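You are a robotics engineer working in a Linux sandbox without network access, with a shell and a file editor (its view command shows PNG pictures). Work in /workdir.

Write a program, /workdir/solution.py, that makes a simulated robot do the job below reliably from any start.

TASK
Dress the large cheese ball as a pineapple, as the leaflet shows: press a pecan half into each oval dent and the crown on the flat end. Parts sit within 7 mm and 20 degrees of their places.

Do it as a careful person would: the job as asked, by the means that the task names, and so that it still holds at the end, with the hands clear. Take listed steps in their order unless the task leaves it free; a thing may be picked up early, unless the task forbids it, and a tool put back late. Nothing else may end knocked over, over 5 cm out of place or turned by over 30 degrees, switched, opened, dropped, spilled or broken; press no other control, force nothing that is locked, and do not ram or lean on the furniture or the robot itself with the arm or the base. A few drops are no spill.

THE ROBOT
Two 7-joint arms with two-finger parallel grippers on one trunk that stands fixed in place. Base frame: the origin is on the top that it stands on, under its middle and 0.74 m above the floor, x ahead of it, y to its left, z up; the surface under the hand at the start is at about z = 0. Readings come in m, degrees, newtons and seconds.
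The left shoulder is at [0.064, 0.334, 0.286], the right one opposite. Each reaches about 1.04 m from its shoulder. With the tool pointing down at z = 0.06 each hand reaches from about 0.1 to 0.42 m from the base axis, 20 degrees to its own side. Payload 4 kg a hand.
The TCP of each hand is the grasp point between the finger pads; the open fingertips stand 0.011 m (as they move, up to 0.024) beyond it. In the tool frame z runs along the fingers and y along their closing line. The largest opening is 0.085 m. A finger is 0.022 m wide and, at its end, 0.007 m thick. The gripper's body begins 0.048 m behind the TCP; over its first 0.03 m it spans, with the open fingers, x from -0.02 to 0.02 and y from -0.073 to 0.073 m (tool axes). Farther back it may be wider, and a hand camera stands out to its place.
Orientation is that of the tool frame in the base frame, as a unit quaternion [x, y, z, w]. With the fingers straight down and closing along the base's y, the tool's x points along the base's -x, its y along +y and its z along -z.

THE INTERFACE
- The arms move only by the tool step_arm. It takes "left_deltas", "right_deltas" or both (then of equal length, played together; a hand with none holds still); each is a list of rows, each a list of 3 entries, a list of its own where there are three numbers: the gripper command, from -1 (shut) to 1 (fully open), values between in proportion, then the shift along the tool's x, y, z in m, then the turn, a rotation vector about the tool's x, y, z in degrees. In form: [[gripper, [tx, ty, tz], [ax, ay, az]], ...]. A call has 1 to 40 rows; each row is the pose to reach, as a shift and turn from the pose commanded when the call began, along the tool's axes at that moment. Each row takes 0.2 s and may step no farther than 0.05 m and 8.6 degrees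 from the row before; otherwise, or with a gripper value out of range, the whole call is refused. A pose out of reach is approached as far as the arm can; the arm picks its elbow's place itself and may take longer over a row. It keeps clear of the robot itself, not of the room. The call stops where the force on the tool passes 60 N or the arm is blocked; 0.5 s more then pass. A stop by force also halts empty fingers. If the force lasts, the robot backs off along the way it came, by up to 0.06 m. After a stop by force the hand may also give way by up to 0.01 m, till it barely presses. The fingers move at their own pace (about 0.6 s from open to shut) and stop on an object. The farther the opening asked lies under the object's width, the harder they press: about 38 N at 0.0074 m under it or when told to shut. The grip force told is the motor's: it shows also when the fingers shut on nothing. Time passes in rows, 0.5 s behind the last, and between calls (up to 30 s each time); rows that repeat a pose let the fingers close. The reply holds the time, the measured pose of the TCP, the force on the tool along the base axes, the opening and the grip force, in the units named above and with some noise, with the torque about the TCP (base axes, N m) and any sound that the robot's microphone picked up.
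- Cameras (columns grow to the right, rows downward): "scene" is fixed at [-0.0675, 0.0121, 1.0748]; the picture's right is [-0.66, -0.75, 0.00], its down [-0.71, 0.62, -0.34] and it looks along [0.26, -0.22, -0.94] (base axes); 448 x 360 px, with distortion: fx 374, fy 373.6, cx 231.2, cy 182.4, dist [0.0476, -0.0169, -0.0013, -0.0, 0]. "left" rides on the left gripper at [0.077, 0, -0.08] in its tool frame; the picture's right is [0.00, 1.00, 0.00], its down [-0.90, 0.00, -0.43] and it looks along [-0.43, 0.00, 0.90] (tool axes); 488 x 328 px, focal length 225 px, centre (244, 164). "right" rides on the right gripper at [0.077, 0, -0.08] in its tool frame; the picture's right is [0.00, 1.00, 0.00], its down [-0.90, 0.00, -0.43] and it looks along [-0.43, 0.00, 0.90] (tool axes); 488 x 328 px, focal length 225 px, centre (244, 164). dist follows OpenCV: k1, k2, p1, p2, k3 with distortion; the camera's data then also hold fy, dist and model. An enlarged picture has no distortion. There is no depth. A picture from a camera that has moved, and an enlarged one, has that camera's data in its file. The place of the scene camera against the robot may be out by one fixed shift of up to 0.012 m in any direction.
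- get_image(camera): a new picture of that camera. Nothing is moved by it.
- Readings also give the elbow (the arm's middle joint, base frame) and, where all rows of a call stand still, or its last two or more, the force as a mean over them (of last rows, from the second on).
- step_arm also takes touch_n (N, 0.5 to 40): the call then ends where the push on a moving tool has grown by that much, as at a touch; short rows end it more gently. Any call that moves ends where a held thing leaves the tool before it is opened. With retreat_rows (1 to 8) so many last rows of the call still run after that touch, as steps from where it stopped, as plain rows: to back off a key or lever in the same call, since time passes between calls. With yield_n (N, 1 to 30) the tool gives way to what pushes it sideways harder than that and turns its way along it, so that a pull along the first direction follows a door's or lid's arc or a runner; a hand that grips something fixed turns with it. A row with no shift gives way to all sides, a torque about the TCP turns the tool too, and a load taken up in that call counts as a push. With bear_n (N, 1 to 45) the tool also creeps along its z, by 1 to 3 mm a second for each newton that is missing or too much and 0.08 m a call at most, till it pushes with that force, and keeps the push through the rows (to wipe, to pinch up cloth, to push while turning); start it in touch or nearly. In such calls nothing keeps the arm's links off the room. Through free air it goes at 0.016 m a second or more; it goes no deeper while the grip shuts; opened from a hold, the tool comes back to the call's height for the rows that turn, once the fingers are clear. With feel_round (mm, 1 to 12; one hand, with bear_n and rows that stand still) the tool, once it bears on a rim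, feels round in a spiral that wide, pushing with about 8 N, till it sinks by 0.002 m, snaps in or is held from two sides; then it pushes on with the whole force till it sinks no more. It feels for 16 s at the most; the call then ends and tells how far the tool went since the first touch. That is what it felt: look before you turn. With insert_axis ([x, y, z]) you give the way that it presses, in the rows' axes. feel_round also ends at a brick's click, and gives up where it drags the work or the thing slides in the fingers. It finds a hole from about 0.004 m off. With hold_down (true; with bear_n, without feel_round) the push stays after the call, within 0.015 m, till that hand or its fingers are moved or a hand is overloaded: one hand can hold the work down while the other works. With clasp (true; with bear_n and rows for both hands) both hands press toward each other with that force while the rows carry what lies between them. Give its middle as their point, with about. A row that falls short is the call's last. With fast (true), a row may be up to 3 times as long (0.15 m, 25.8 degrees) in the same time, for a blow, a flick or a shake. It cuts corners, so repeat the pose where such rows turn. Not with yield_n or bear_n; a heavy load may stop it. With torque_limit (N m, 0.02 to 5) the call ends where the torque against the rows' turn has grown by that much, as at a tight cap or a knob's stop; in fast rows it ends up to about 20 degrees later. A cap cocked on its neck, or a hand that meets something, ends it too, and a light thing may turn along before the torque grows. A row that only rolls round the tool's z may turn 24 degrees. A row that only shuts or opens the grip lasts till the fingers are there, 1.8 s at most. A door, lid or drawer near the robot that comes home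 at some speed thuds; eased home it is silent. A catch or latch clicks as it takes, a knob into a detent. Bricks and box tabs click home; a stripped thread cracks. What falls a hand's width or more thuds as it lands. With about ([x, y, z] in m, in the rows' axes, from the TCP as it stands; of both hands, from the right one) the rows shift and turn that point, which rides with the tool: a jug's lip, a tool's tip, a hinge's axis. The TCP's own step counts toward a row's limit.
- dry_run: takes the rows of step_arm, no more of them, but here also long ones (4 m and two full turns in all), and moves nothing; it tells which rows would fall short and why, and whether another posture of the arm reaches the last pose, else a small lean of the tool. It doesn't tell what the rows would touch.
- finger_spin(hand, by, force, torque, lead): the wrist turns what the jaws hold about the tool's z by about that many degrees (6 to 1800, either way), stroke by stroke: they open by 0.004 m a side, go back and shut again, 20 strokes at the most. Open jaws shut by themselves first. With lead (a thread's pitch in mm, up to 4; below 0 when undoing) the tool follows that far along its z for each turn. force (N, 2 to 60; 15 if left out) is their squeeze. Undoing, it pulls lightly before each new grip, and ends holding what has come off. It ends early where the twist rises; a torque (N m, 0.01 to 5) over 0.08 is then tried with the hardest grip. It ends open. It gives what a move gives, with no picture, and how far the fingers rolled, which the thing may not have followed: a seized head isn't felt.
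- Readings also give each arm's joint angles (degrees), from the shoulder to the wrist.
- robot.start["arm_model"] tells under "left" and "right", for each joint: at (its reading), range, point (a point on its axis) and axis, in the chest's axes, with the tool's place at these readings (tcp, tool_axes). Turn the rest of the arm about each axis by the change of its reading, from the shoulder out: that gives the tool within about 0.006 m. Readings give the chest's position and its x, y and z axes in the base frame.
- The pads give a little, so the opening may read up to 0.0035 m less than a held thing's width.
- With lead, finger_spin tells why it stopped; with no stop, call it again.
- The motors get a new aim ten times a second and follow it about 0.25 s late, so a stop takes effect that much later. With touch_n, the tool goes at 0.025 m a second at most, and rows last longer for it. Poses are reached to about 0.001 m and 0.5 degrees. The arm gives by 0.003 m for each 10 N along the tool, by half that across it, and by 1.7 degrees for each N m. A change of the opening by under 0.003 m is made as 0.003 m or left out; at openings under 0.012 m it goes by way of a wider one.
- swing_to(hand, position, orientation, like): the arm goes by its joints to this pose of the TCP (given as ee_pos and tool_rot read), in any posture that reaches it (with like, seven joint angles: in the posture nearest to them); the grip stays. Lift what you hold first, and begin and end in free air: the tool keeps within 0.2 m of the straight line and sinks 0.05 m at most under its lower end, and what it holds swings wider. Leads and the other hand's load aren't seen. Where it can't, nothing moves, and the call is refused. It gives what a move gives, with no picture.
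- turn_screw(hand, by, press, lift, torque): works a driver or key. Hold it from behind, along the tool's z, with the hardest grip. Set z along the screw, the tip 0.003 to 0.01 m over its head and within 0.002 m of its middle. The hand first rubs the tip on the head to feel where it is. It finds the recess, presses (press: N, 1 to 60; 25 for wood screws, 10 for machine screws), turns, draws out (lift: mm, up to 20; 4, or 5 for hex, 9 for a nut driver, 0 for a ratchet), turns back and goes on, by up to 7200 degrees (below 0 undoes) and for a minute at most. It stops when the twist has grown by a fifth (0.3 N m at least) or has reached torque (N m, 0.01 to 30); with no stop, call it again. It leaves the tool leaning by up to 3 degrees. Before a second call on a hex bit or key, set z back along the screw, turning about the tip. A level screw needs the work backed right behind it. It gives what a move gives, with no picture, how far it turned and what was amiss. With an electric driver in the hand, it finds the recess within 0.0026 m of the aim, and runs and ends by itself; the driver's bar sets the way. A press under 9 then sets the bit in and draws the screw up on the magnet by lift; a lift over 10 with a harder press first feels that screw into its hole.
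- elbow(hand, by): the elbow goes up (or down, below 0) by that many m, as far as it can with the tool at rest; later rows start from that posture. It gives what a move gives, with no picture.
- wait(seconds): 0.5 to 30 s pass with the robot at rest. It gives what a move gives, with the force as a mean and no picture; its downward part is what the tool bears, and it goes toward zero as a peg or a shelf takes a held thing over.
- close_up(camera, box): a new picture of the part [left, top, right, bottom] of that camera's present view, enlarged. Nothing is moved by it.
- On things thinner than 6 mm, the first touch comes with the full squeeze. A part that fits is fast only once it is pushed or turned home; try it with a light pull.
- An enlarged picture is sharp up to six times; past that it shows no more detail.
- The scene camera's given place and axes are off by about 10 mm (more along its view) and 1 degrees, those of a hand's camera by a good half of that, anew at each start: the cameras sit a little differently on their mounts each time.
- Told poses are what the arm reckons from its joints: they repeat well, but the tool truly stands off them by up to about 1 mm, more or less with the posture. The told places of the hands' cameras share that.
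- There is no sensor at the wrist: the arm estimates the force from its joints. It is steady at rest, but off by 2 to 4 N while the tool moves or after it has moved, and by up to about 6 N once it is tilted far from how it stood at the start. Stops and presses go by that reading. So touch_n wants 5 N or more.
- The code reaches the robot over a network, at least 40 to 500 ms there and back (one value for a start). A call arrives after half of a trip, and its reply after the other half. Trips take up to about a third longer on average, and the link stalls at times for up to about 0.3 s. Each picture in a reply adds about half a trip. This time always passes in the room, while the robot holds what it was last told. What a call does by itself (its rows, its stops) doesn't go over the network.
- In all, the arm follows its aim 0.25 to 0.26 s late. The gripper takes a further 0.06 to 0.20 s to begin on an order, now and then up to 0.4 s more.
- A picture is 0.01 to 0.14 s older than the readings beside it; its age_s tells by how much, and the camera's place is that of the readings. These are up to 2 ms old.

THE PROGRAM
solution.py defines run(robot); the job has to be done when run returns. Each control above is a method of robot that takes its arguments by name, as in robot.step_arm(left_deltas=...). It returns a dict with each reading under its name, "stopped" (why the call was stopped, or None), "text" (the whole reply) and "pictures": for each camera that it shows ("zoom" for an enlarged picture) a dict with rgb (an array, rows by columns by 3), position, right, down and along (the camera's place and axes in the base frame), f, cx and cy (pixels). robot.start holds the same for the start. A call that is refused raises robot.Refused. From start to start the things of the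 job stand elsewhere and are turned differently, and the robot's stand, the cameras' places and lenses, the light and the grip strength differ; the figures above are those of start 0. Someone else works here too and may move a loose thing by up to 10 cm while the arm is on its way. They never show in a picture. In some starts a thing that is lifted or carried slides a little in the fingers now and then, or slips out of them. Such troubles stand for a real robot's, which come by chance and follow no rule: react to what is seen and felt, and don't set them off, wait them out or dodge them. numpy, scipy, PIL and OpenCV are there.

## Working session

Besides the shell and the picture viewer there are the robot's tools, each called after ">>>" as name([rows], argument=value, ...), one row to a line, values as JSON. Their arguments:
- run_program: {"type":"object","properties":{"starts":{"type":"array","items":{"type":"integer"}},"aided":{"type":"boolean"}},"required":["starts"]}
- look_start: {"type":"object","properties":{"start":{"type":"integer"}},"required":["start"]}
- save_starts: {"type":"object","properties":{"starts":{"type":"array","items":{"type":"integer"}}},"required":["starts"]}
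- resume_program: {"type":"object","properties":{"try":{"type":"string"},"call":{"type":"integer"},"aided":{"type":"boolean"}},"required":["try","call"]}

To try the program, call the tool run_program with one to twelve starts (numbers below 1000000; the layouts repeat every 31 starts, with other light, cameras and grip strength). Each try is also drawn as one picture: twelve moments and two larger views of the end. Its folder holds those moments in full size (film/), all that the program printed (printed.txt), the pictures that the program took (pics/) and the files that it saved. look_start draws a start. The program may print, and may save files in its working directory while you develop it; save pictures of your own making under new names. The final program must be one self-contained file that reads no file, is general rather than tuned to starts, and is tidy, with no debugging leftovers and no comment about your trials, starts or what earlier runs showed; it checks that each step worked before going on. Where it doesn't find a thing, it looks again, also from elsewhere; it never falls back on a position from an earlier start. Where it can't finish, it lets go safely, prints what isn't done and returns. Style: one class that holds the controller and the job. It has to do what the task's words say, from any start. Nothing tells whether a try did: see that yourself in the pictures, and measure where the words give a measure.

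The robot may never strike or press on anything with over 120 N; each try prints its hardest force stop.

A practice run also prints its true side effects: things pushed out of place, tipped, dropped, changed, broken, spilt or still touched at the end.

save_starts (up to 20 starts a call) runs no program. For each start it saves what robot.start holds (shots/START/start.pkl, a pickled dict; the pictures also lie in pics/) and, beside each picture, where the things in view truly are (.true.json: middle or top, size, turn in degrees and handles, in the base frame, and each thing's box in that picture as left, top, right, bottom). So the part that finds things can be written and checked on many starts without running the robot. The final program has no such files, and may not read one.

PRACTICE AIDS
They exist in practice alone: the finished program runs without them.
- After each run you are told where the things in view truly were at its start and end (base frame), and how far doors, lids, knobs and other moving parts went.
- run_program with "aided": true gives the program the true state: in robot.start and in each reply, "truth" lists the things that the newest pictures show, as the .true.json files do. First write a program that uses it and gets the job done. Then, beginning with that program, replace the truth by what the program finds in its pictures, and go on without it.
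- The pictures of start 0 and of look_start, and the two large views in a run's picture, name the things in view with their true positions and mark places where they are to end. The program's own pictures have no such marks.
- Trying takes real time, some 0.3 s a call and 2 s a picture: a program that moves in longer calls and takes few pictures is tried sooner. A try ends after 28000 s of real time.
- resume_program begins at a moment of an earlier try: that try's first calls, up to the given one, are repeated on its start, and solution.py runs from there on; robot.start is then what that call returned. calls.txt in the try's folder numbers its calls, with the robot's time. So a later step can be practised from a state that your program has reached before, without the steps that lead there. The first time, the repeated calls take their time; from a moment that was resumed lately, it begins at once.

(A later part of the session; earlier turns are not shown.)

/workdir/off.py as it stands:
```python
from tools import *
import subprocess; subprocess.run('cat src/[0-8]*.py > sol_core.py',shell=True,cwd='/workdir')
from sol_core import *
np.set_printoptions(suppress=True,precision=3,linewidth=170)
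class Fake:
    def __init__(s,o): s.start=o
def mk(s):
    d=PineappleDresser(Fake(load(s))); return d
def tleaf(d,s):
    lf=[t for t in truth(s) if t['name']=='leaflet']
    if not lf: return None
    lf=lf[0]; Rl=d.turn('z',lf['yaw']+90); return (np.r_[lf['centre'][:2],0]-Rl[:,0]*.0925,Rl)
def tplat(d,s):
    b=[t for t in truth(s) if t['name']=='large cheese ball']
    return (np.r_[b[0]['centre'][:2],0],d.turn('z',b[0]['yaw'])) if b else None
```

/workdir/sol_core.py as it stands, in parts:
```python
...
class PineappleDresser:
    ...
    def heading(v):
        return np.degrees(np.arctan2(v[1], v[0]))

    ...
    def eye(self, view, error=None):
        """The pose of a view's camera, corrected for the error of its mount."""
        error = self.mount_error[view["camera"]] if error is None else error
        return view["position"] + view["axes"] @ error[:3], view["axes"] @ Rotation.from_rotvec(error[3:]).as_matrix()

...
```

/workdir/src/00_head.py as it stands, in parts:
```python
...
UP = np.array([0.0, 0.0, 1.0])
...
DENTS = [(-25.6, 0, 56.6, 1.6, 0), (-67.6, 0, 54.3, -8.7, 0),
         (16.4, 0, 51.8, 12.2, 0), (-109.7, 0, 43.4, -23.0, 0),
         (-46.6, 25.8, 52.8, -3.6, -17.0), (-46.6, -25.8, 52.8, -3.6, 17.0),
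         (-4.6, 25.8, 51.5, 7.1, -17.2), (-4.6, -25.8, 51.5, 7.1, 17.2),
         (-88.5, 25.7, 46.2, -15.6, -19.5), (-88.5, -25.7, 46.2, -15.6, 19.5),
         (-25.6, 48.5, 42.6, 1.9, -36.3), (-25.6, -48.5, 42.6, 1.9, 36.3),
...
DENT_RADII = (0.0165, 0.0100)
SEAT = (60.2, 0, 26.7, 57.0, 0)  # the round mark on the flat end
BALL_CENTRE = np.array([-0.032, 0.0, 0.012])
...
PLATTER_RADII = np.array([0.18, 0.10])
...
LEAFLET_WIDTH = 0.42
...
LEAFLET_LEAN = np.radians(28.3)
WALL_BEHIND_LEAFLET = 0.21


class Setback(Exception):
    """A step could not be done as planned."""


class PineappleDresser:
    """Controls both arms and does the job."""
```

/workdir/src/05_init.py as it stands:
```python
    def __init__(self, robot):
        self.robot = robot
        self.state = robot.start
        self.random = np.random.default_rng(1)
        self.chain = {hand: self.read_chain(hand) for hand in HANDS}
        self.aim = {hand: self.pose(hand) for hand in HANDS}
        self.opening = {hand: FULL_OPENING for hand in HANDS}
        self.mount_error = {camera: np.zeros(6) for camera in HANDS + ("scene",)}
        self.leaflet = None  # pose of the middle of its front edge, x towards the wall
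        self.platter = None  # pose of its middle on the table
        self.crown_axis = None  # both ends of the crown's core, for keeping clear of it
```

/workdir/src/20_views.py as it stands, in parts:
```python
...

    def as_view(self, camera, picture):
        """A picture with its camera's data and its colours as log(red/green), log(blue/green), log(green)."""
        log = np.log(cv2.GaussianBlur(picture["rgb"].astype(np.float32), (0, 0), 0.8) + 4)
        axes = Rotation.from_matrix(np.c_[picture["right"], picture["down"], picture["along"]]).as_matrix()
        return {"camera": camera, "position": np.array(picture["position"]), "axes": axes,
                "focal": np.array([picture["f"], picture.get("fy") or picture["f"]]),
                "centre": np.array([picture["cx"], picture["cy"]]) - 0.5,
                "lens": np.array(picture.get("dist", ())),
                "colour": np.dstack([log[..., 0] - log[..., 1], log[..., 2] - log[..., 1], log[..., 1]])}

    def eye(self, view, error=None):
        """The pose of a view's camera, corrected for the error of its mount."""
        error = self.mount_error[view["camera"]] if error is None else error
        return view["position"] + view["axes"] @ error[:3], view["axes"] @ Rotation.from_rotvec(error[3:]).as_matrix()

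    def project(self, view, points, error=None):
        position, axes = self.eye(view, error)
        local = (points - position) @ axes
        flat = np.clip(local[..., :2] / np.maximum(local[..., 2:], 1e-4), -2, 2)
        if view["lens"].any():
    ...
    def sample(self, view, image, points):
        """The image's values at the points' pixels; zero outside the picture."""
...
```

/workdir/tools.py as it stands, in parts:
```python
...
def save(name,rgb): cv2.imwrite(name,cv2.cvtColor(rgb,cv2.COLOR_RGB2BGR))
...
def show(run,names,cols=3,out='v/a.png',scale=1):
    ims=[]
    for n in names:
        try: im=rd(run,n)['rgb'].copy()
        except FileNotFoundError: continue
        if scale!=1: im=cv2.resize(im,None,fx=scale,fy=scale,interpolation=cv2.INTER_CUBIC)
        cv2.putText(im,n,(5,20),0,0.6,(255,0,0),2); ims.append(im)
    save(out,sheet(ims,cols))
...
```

```bash
cd /workdir && python3 - <<'EOF'
s=open('src/00_head.py').read()
s=s.replace('''SEAT = (60.2, 0, 26.7, 57.0, 0)  # the round mark on the flat end''','''SEAT = (60.2, 0, 26.7, 60.0, 0)  # the round mark on the flat end''')
s=s.replace('''WALL_BEHIND_LEAFLET = 0.21
''','''WALL_BEHIND_LEAFLET = 0.21
# Its three dark drawings of the platter: place across and up the sheet, both radii, slant in degrees.
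LEAFLET_DRAWINGS = [(-0.1265, 0.0615, 0.069, 0.039, 0), (0.0255, 0.0685, 0.069, 0.029, 13),
                    (0.1515, 0.190, 0.045, 0.019, 14)]

# What a pixel can show.
UNSEEN, ELSE, WOOD, WHITE, BLUE, CHEESE, NUT, GREEN = range(8)
''')
open('src/00_head.py','w').write(s)
s=open('src/05_init.py').read()
s=s.replace('''        self.leaflet = None''','''        self.wood = {}  # each camera's colour of the table, as its white balance
        self.leaflet = None''')
open('src/05_init.py','w').write(s)
s=open('src/20_views.py').read()
a=s.index('    def as_view'); b=s.index('    def eye')
s=s[:a]+'''    def as_view(self, camera, picture):
        """A picture with its camera's data, its tints against the table's wood, and what each pixel shows."""
        log = np.log(cv2.GaussianBlur(picture["rgb"].astype(np.float32), (0, 0), 0.8) + 4)
        red, blue, light = log[..., 0] - log[..., 1], log[..., 2] - log[..., 1], log[..., 1]
        if camera not in self.wood:
            wooden = (red - blue > 0.42) & (red > 0.12) & (light > 3.3)
            self.wood[camera] = np.median(red[wooden]), np.median(blue[wooden])
        red, blue = red - self.wood[camera][0], blue - self.wood[camera][1]
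        kinds = np.select([(red < -0.2) & (blue < -0.1), (red < -0.33) & (blue > 0.25), red > 0.13, light < 3.2,
                           (red < -0.11) & (blue > 0.19), (red < -0.085) & (red > -0.26),
                           (red > -0.085) & (np.abs(blue) < 0.2)],
                          [GREEN, BLUE, NUT, ELSE, WHITE, CHEESE, WOOD], ELSE).astype(np.uint8)
        axes = Rotation.from_matrix(np.c_[picture["right"], picture["down"], picture["along"]]).as_matrix()
        return {"camera": camera, "position": np.array(picture["position"]), "axes": axes,
                "focal": np.array([picture["f"], picture.get("fy") or picture["f"]]),
                "centre": np.array([picture["cx"], picture["cy"]]) - 0.5, "lens": np.array(picture.get("dist", ())),
                "red": red, "blue": blue, "light": light, "kinds": kinds}

'''+s[b:]
open('src/20_views.py','w').write(s)
EOF
cat > src/25_scene.py <<'EOF'

    # ------------------------------------------------------------------ the leaflet and the platter

    @staticmethod
    def oval(radii, count, power=2.0):
        """Points round an oval in the xy plane."""
        turn = np.linspace(0, 2 * np.pi, count, endpoint=False)
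        circle = np.c_[np.cos(turn), np.sin(turn)]
        return np.c_[np.sign(circle) * np.abs(circle) ** (2 / power) * radii, np.zeros(count)]

    def leaflet_pattern(self):
        """Points in the leaflet's frame, each with what it should show."""
        sheet = np.array([[0, 1, 0], [np.sin(LEAFLET_LEAN), 0, np.cos(LEAFLET_LEAN)], [0, 0, 0]])
        pattern = []
        for across, up, *radii, slant in LEAFLET_DRAWINGS:
            for margin, kind in ((-0.005, BLUE), (0.005, WHITE)):
                ring = self.oval(np.add(radii, margin), 12) @ self.turn("z", slant).T + [across, up, 0]
                pattern += [(point, kind) for point in ring @ sheet]
        for across in np.linspace(-1, 1, 9) * (LEAFLET_WIDTH / 2 - 0.005):
            pattern += [(np.array([across, up, 0]) @ sheet, WHITE) for up in (0.005, 0.115, 0.23)]
            pattern += [(np.array([-0.008, across, 0]), WOOD)]
        return pattern

    def platter_pattern(self, filled=()):
        """Points in the platter's frame, each with what it should show."""
        pattern = [(point + 0.012 * UP, BLUE) for point in self.oval(PLATTER_RADII - 0.006, 28, 2.4)]
        pattern += [(point + 0.012 * UP, WOOD) for point in self.oval(PLATTER_RADII + 0.008, 28, 2.4)]
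        pattern += [(np.array([x, y, 0.008]), BLUE) for x in (0.11, 0.14) for y in (-0.04, 0, 0.04)]
        for index, dent in enumerate(DENTS):
            middle = np.array(dent[:3]) / 1000
            pattern += [(middle + 0.006 * UP, NUT) if index in filled else (middle, CHEESE)] * 2
        return pattern

    def match(self, views, pattern, around, spread, count):
        """The pose on the table, within spread of (x, y, degrees), at which the pattern fits the views best.

        Also gives the share of the pattern's visible points that fit, less the share that does not.
        """
        points, wanted = np.array([p for p, _ in pattern]), np.array([kind for _, kind in pattern])

        def votes(places):
            turns = Rotation.from_rotvec(np.radians(places[:, 2:]) * UP).as_matrix()
            world = points @ turns.transpose(0, 2, 1) + (places * [1, 1, 0])[:, None]
            seen = np.concatenate([self.sample(view, view["kinds"], world) for view in views], 1)
            fits = (seen == np.tile(wanted, len(views))).sum(1)
            return fits, (seen > ELSE).sum(1) - fits

        places = around + spread * self.random.uniform(-1, 1, (count, 3))
        jitter = np.multiply(spread, 2 / count ** (1 / 3))
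        for keep in (200, 100, 60, 40, 30, 20, 20, 1):
            fits, misses = np.concatenate([votes(part) for part in np.array_split(places, len(places) // 4000 + 1)], 1)
            order = np.argsort(0.5 * misses - fits)[:keep]
            best, jitter = places[order], 0.65 * jitter
            places = np.r_[best, np.repeat(best, 12, 0) + jitter * self.random.normal(size=(12 * keep, 3))]
        fits, misses = fits[order[0]], misses[order[0]]
        return (best[0] * [1, 1, 0], self.turn("z", best[0, 2])), (fits - misses) / max(fits + misses, len(points) / 2)
EOF
cat > t.py <<'EOF'
from off import *
import time
pal=np.array([[0,0,0],[60,60,60],[200,140,60],[255,255,255],[0,0,255],[255,255,0],[255,0,0],[0,255,0]],np.uint8)
ims=[]
for s in range(31):
    d=mk(s); L=tleaf(d,s); P=tplat(d,s); t0=time.time()
    V=[d.as_view(c,d.state['pictures'][c]) for c in ('left','right','scene')]
    if s<4: ims+=[pal[v['kinds']] for v in V]
    l,ql=d.match(V,d.leaflet_pattern(),[.45,0,0],[.45,.65,100],40000)
    p,qp=d.match(V,d.platter_pattern(),[.35,0,0],[.35,.55,180],40000)
    def err(a,b): return None if b is None else (((a[0]-b[0])@b[1]*1e3)[:2].round(0),round(d.heading((b[1].T@a[1])[:,0]),1))
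    print(s,'L',l[0][:2],round(d.heading(l[1][:,0])),err(l,L),round(ql,2),'P',err(p,P),round(qp,2),round(time.time()-t0,1))
save('v/a.png',sheet(ims,3))
EOF
python3 t.py
```

```text
0 L [ 0.544 -0.211] 0 (array([ 0., -1.]), np.float64(0.2)) 0.57 P (array([-3.,  3.]), np.float64(1.5)) 0.7 1.7
1 L [ 0.532 -0.212] 1 (array([1., 1.]), np.float64(1.5)) 0.58 P (array([6., 0.]), np.float64(-0.1)) 0.58 1.6
2 L [ 0.546 -0.1  ] -3 (array([8., 2.]), np.float64(-1.7)) 0.26 P (array([-1.,  5.]), np.float64(1.2)) 0.58 1.7
3 L [ 0.45  -0.207] -1 (array([-1.,  2.]), np.float64(-0.4)) 0.58 P (array([-2., -5.]), np.float64(4.9)) 0.72 1.6
4 L [0.464 0.038] 45 None 0.59 P (array([ 5., -1.]), np.float64(-4.3)) 0.76 1.6
5 L [ 0.492 -0.007] 4 None 0.39 P (array([ 5., 26.]), np.float64(0.9)) 0.72 1.6
6 L [ 0.551 -0.178] 0 None 0.62 P (array([-5., -2.]), np.float64(-0.1)) 0.81 1.6
7 L [ 0.695 -0.38 ] 2 None 0.24 P (array([ -4., -15.]), np.float64(16.4)) 0.43 1.7
8 L [ 0.503 -0.171] 1 (array([-2.,  5.]), np.float64(0.9)) 0.56 P (array([-1., -2.]), np.float64(1.3)) 0.73 1.7
9 L [ 0.423 -0.242] -3 None 0.45 P (array([-11., -17.]), np.float64(1.6)) 0.49 1.6
10 L [ 0.456 -0.003] 43 (array([-3., -1.]), np.float64(-1.1)) 0.48 P (array([11., -0.]), np.float64(1.3)) 0.65 1.6
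11 L [ 0.717 -0.447] 62 None 0.14 P (array([  2., -33.]), np.float64(24.2)) 0.28 1.6
12 L [ 0.545 -0.182] -3 None 0.43 P (array([-4.,  3.]), np.float64(1.4)) 0.45 1.6
13 L [ 0.842 -0.544] 117 None 0.14 P (array([11., 22.]), np.float64(-1.7)) 0.45 1.6
14 L [ 0.538 -0.168] -5 (array([-2., -1.]), np.float64(0.4)) 0.52 P (array([-7., -0.]), np.float64(2.0)) 0.73 1.6
15 L [ 0.485 -0.094] -3 None 0.43 P (array([2., 6.]), np.float64(0.5)) 0.76 1.6
16 L [ 0.572 -0.217] 0 None 0.52 P (array([ 6., 12.]), np.float64(-3.4)) 0.81 1.6
17 L [ 0.5   -0.217] 0 None 0.57 P (array([-19.,  -0.]), np.float64(2.6)) 0.85 1.6
18 L [ 0.56  -0.231] -1 None 0.6 P (array([6., 4.]), np.float64(0.8)) 0.99 1.6
19 L [ 0.534 -0.21 ] 4 (array([-4., -2.]), np.float64(-0.3)) 0.43 P (array([11., 17.]), np.float64(1.1)) 0.71 1.6
20 L [ 0.504 -0.18 ] 2 None 0.53 P (array([4., 1.]), np.float64(0.8)) 0.85 1.7
21 L [ 0.479 -0.199] 2 (array([-6., -5.]), np.float64(1.4)) 0.58 P (array([ 9., -6.]), np.float64(1.6)) 0.69 1.6
22 L [ 0.539 -0.227] -1 None 0.37 P (array([ 3., -2.]), np.float64(1.2)) 0.58 1.7
23 L [ 0.485 -0.154] -2 None 0.43 P (array([-13.,  26.]), np.float64(0.2)) 0.64 1.6
24 L [ 0.53  -0.208] 3 None 0.54 P (array([11., -1.]), np.float64(-2.6)) 0.82 1.6
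25 L [ 0.496 -0.149] 0 (array([ 3., 11.]), np.float64(-0.4)) 0.47 P (array([-13.,   2.]), np.float64(3.2)) 0.69 1.5
26 L [ 0.553 -0.063] 0 None 0.54 P (array([-4., 15.]), np.float64(-0.5)) 0.89 1.6
27 L [ 0.535 -0.206] -1 (array([-1., -4.]), np.float64(-0.5)) 0.6 P (array([ 3., -1.]), np.float64(0.1)) 0.77 1.6
28 L [ 0.494 -0.038] 0 None 0.6 P (array([23.,  2.]), np.float64(1.6)) 0.82 1.7
29 L [ 0.441 -0.188] -2 (array([-8., -3.]), np.float64(-1.2)) 0.38 P (array([-59.,  -6.]), np.float64(5.2)) 0.7 1.7
30 L [ 0.545 -0.215] 1 None 0.44 P (array([-5., -2.]), np.float64(-1.9)) 0.69 1.6
```

```bash
cd /workdir && cat > t2.py <<'EOF'
from off import *
pal=np.array([[0,0,0],[60,60,60],[200,140,60],[255,255,255],[0,0,255],[255,255,0],[255,0,0],[0,255,0]],np.uint8)
ims=[]
for s in (7,11,13,29):
    d=mk(s)
    V=[d.as_view(c,d.state['pictures'][c]) for c in ('left','right','scene')]
    ims+=[pal[v['kinds']] for v in V]+[d.state['pictures']['scene']['rgb']]
save('v/a.png',sheet(ims,4))
EOF
python3 t2.py
```

```text
(no output)
```

View /workdir/v/a.png

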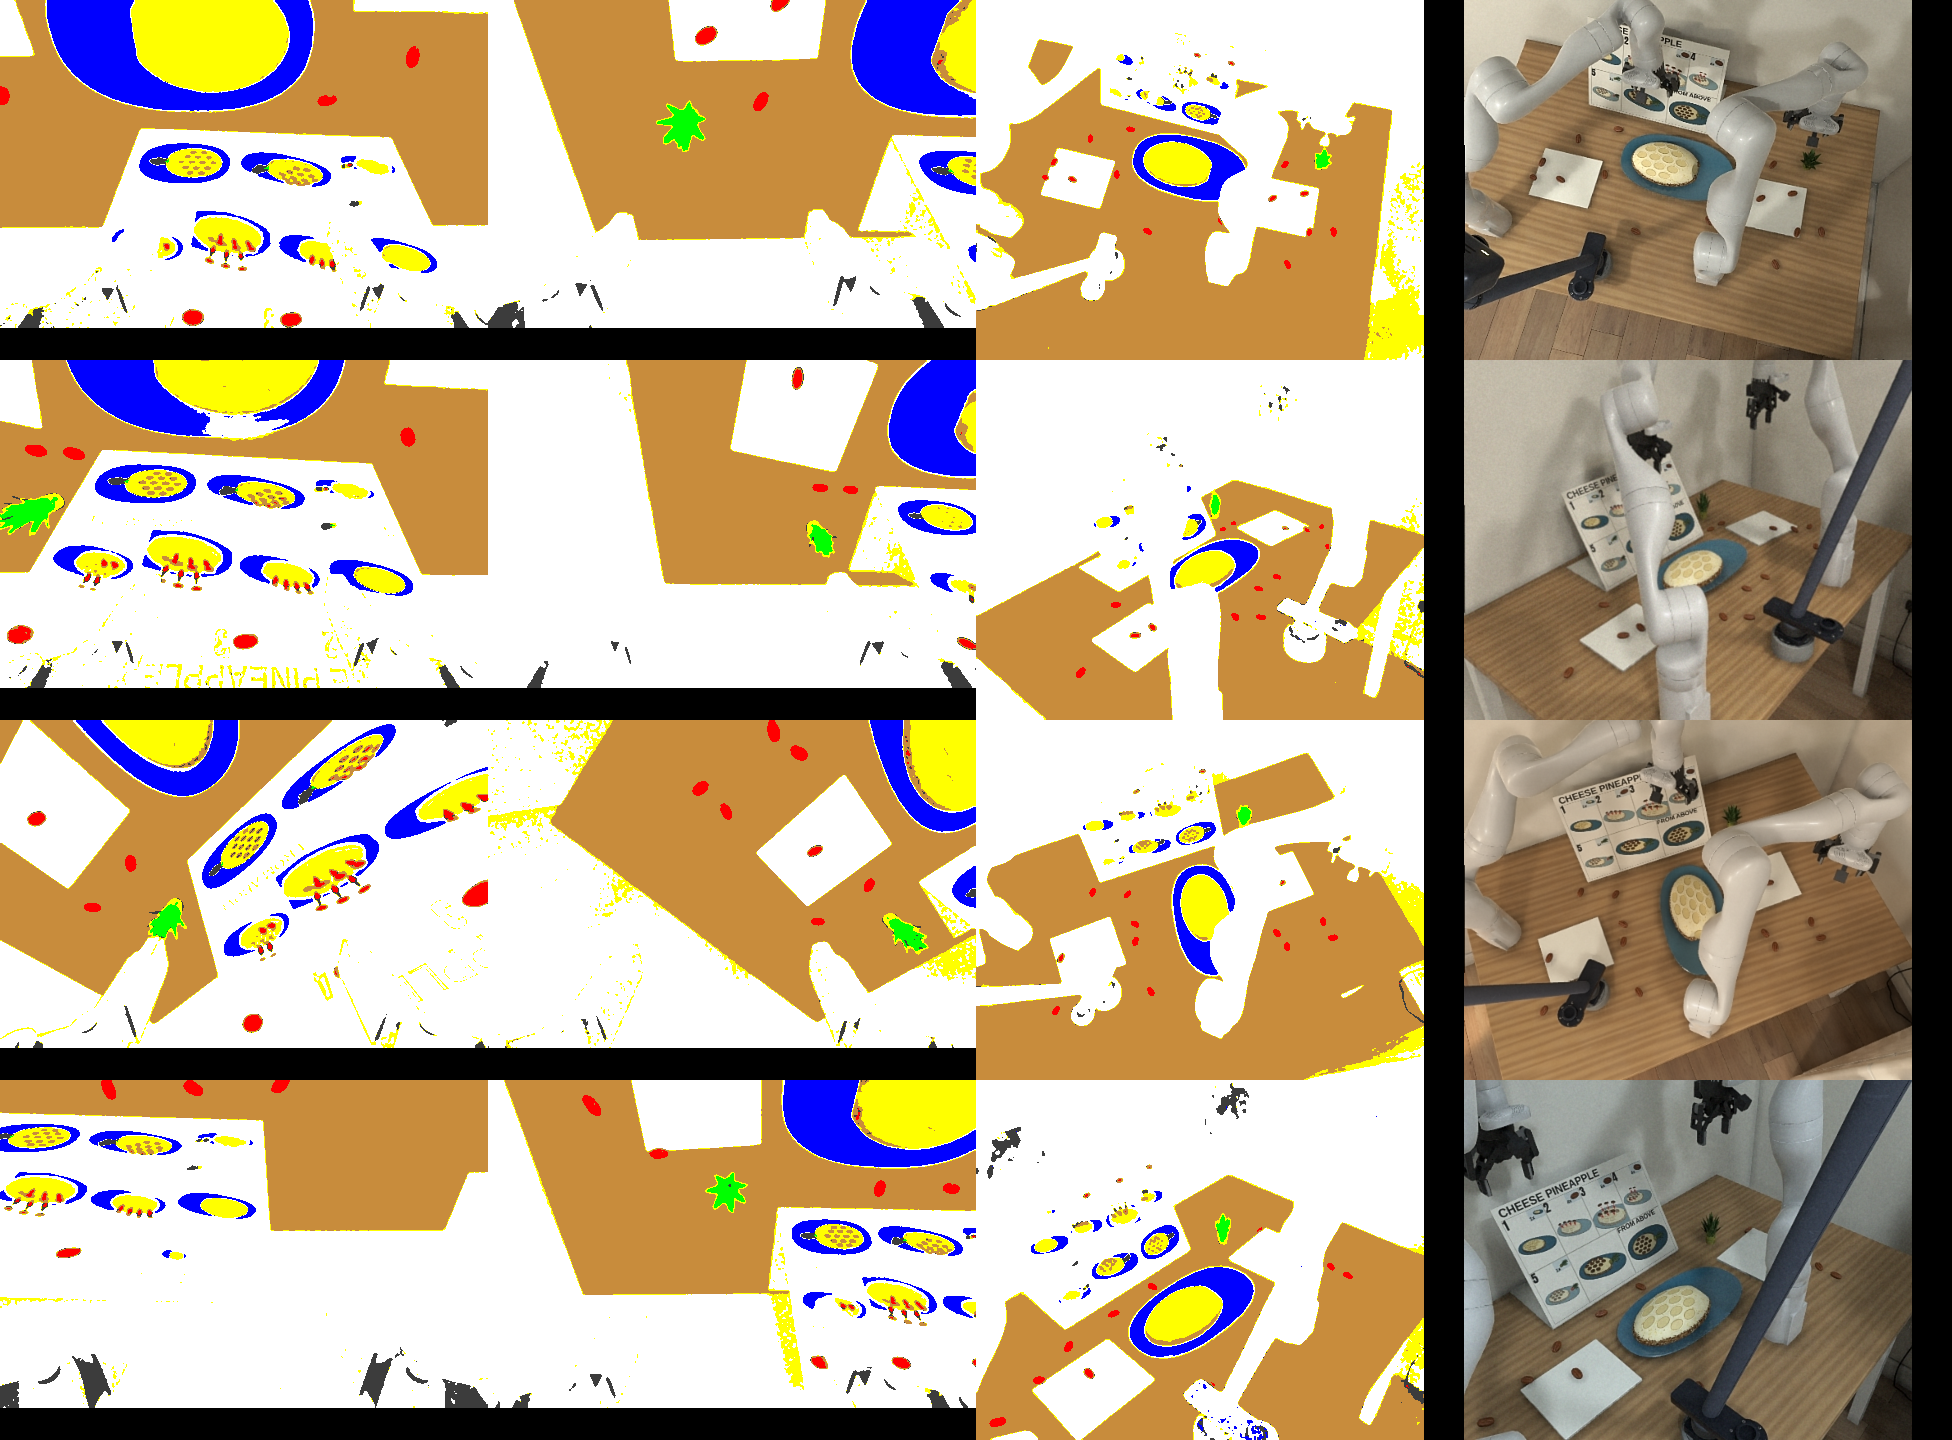

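```bash
cd /workdir && python3 - <<'EOF'
s=open('src/25_scene.py').read()
a=s.index('    def leaflet_pattern'); b=s.index('    def platter_pattern')
s=s[:a]+'''    def leaflet_pattern(self):
        """Points in the leaflet's frame, each with what it should show."""
        sheet = np.array([[0, 1, 0], [np.sin(LEAFLET_LEAN), 0, np.cos(LEAFLET_LEAN)], [0, 0, 0]])
        pattern = []
        for across, up, *radii, slant in LEAFLET_DRAWINGS:
            for share, shift, count, kind in ((0.3, 0.17, 4, CHEESE), (0.88, 0, 10, BLUE), (1.18, 0, 10, WHITE)):
                ring = self.oval(share * np.array(radii), count) + [shift * radii[0], 0, 0]
                pattern += [(point, kind) for point in (ring @ self.turn("z", slant).T + [across, up, 0]) @ sheet]
        for across in np.linspace(-1, 1, 9) * (LEAFLET_WIDTH / 2 - 0.005):
            pattern += [(np.array([across, up, 0]) @ sheet, WHITE) for up in (0.005, 0.115)]
            pattern += [(np.array([-0.008, across, 0]), WOOD)]
        pattern += [(np.array([0, side * (LEAFLET_WIDTH / 2 + 0.008), 0]), WOOD) for side in (1, -1)]
        return pattern

'''+s[b:]
a=s.index('    def match')
s=s[:a]+'''    def match(self, views, pattern, around, spread, count):
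        """The pose on the table, within spread of (x, y, degrees), at which the pattern fits the views best.

        Also gives the share of the pattern's points in view that fit. White tells little: so are wall and robot.
        """
        points, wanted = np.array([p for p, _ in pattern]), np.array([kind for _, kind in pattern])
        worth = np.where(np.eye(8), [0, 0, 0.7, 0.3, 1.5, 1.5, 1.5, 1], [0, 0, -0.7, -0.15, -0.5, -0.5, -0.3, -0.3])

        def seen(places):
            turns = Rotation.from_rotvec(np.radians(places[:, 2:]) * UP).as_matrix()
            world = points @ turns.transpose(0, 2, 1) + (places * [1, 1, 0])[:, None]
            return np.array([self.sample(view, view["kinds"], world) for view in views])

        places = around + spread * self.random.uniform(-1, 1, (count, 3))
        jitter = np.multiply(spread, 2 / count ** (1 / 3))
        for keep in (600, 300, 150, 60, 40, 30, 20, 20, 1):
            parts = np.array_split(places, len(places) // 3000 + 1)
            score = np.concatenate([worth[wanted, seen(part)].sum((0, 2)) for part in parts])
            best, jitter = places[np.argsort(-score)[:keep]], 0.68 * jitter
            places = np.r_[best, np.repeat(best, 12, 0) + jitter * self.random.normal(size=(12 * keep, 3))]
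        kinds = seen(best)
        share = (kinds == wanted).sum() / max((kinds > ELSE).sum(), len(points) / 2)
        return (best[0] * [1, 1, 0], self.turn("z", best[0, 2])), share
'''
open('src/25_scene.py','w').write(s)
EOF
sed -i 's/\[.45,.65,100\],40000/[.45,.65,100],80000/' t.py; python3 t.py | sed 's/np.float64//g; s/array//g'
```

```text
0 L [ 0.544 -0.212] 0 (([ 1., -2.]), (-0.5)) 0.77 P (([1., 2.]), (1.8)) 0.85 2.9
1 L [ 0.532 -0.214] 0 (([ 1., -1.]), (1.3)) 0.78 P (([3., 0.]), (1.5)) 0.79 2.6
2 L [ 0.547 -0.096] -4 (([8., 6.]), (-2.9)) 0.65 P (([-1.,  5.]), (1.2)) 0.79 2.8
3 L [ 0.452 -0.203] -2 (([0., 5.]), (-1.3)) 0.79 P (([  0., -13.]), (0.5)) 0.88 2.8
4 L [0.461 0.041] 44 None 0.81 P (([ 9., -3.]), (-3.3)) 0.87 2.9
5 L [ 0.493 -0.006] 2 None 0.67 P (([ 5., 25.]), (0.8)) 0.86 2.8
6 L [ 0.553 -0.176] -1 None 0.81 P (([-6., -2.]), (-0.5)) 0.9 2.5
7 L [ 0.498 -0.035] -3 None 0.68 P (([ -2., -15.]), (15.2)) 0.71 3.0
8 L [ 0.503 -0.167] 0 (([-2.,  9.]), (0.2)) 0.78 P (([-2.,  3.]), (-0.6)) 0.84 2.8
9 L [ 0.424 -0.242] -3 None 0.71 P (([-11., -16.]), (1.9)) 0.74 2.8
10 L [ 0.454 -0.003] 43 (([-4.,  0.]), (-0.8)) 0.76 P (([ 6., -2.]), (-2.0)) 0.83 2.4
11 L [ 0.522 -0.078] -4 None 0.72 P (([-7.,  1.]), (3.9)) 0.6 3.0
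12 L [ 0.543 -0.193] -2 None 0.7 P (([-3.,  3.]), (1.6)) 0.73 2.6
13 L [0.453 0.035] 42 None 0.66 P (([13., 23.]), (2.1)) 0.72 2.7
14 L [ 0.538 -0.168] -4 (([-2., -2.]), (1.1)) 0.75 P (([-8., -1.]), (2.1)) 0.87 2.4
15 L [ 0.483 -0.096] -3 None 0.71 P (([1., 4.]), (-0.9)) 0.87 2.5
16 L [ 0.57  -0.214] -1 None 0.76 P (([ 1., 10.]), (-3.8)) 0.91 2.8
17 L [ 0.499 -0.221] 0 None 0.79 P (([-20.,  -0.]), (2.5)) 0.93 2.6
18 L [ 0.56  -0.227] -2 None 0.78 P (([5., 4.]), (1.0)) 0.99 2.8
19 L [ 0.533 -0.208] 4 (([-5., -0.]), (0.2)) 0.7 P (([ 9., 16.]), (2.5)) 0.86 2.6
20 L [ 0.504 -0.181] 1 None 0.77 P (([4., 1.]), (1.0)) 0.92 2.7
21 L [ 0.477 -0.185] 0 (([-7., 10.]), (-0.6)) 0.81 P (([ 5., -5.]), (0.2)) 0.84 2.8
22 L [ 0.538 -0.224] -1 None 0.67 P (([ 2., -2.]), (0.6)) 0.79 2.7
23 L [ 0.485 -0.154] -2 None 0.71 P (([-4.,  2.]), (0.3)) 0.86 2.8
24 L [ 0.529 -0.208] 3 None 0.77 P (([ 4., -2.]), (-0.6)) 0.92 2.5
25 L [ 0.497 -0.147] -1 (([ 4., 13.]), (-0.8)) 0.75 P (([-5.,  1.]), (1.3)) 0.85 2.8
26 L [ 0.553 -0.067] -1 None 0.77 P (([-4., 14.]), (-0.3)) 0.95 2.7
27 L [ 0.534 -0.205] -2 (([-2., -3.]), (-0.6)) 0.79 P (([ 1., -3.]), (2.1)) 0.88 2.5
28 L [ 0.496 -0.039] 0 None 0.8 P (([19.,  0.]), (1.8)) 0.9 2.8
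29 L [ 0.447 -0.187] -1 (([-1., -2.]), (-0.3)) 0.65 P (([-34.,  -3.]), (5.0)) 0.82 2.7
30 L [ 0.545 -0.218] 1 None 0.72 P (([-3.,  7.]), (1.7)) 0.83 2.9
```

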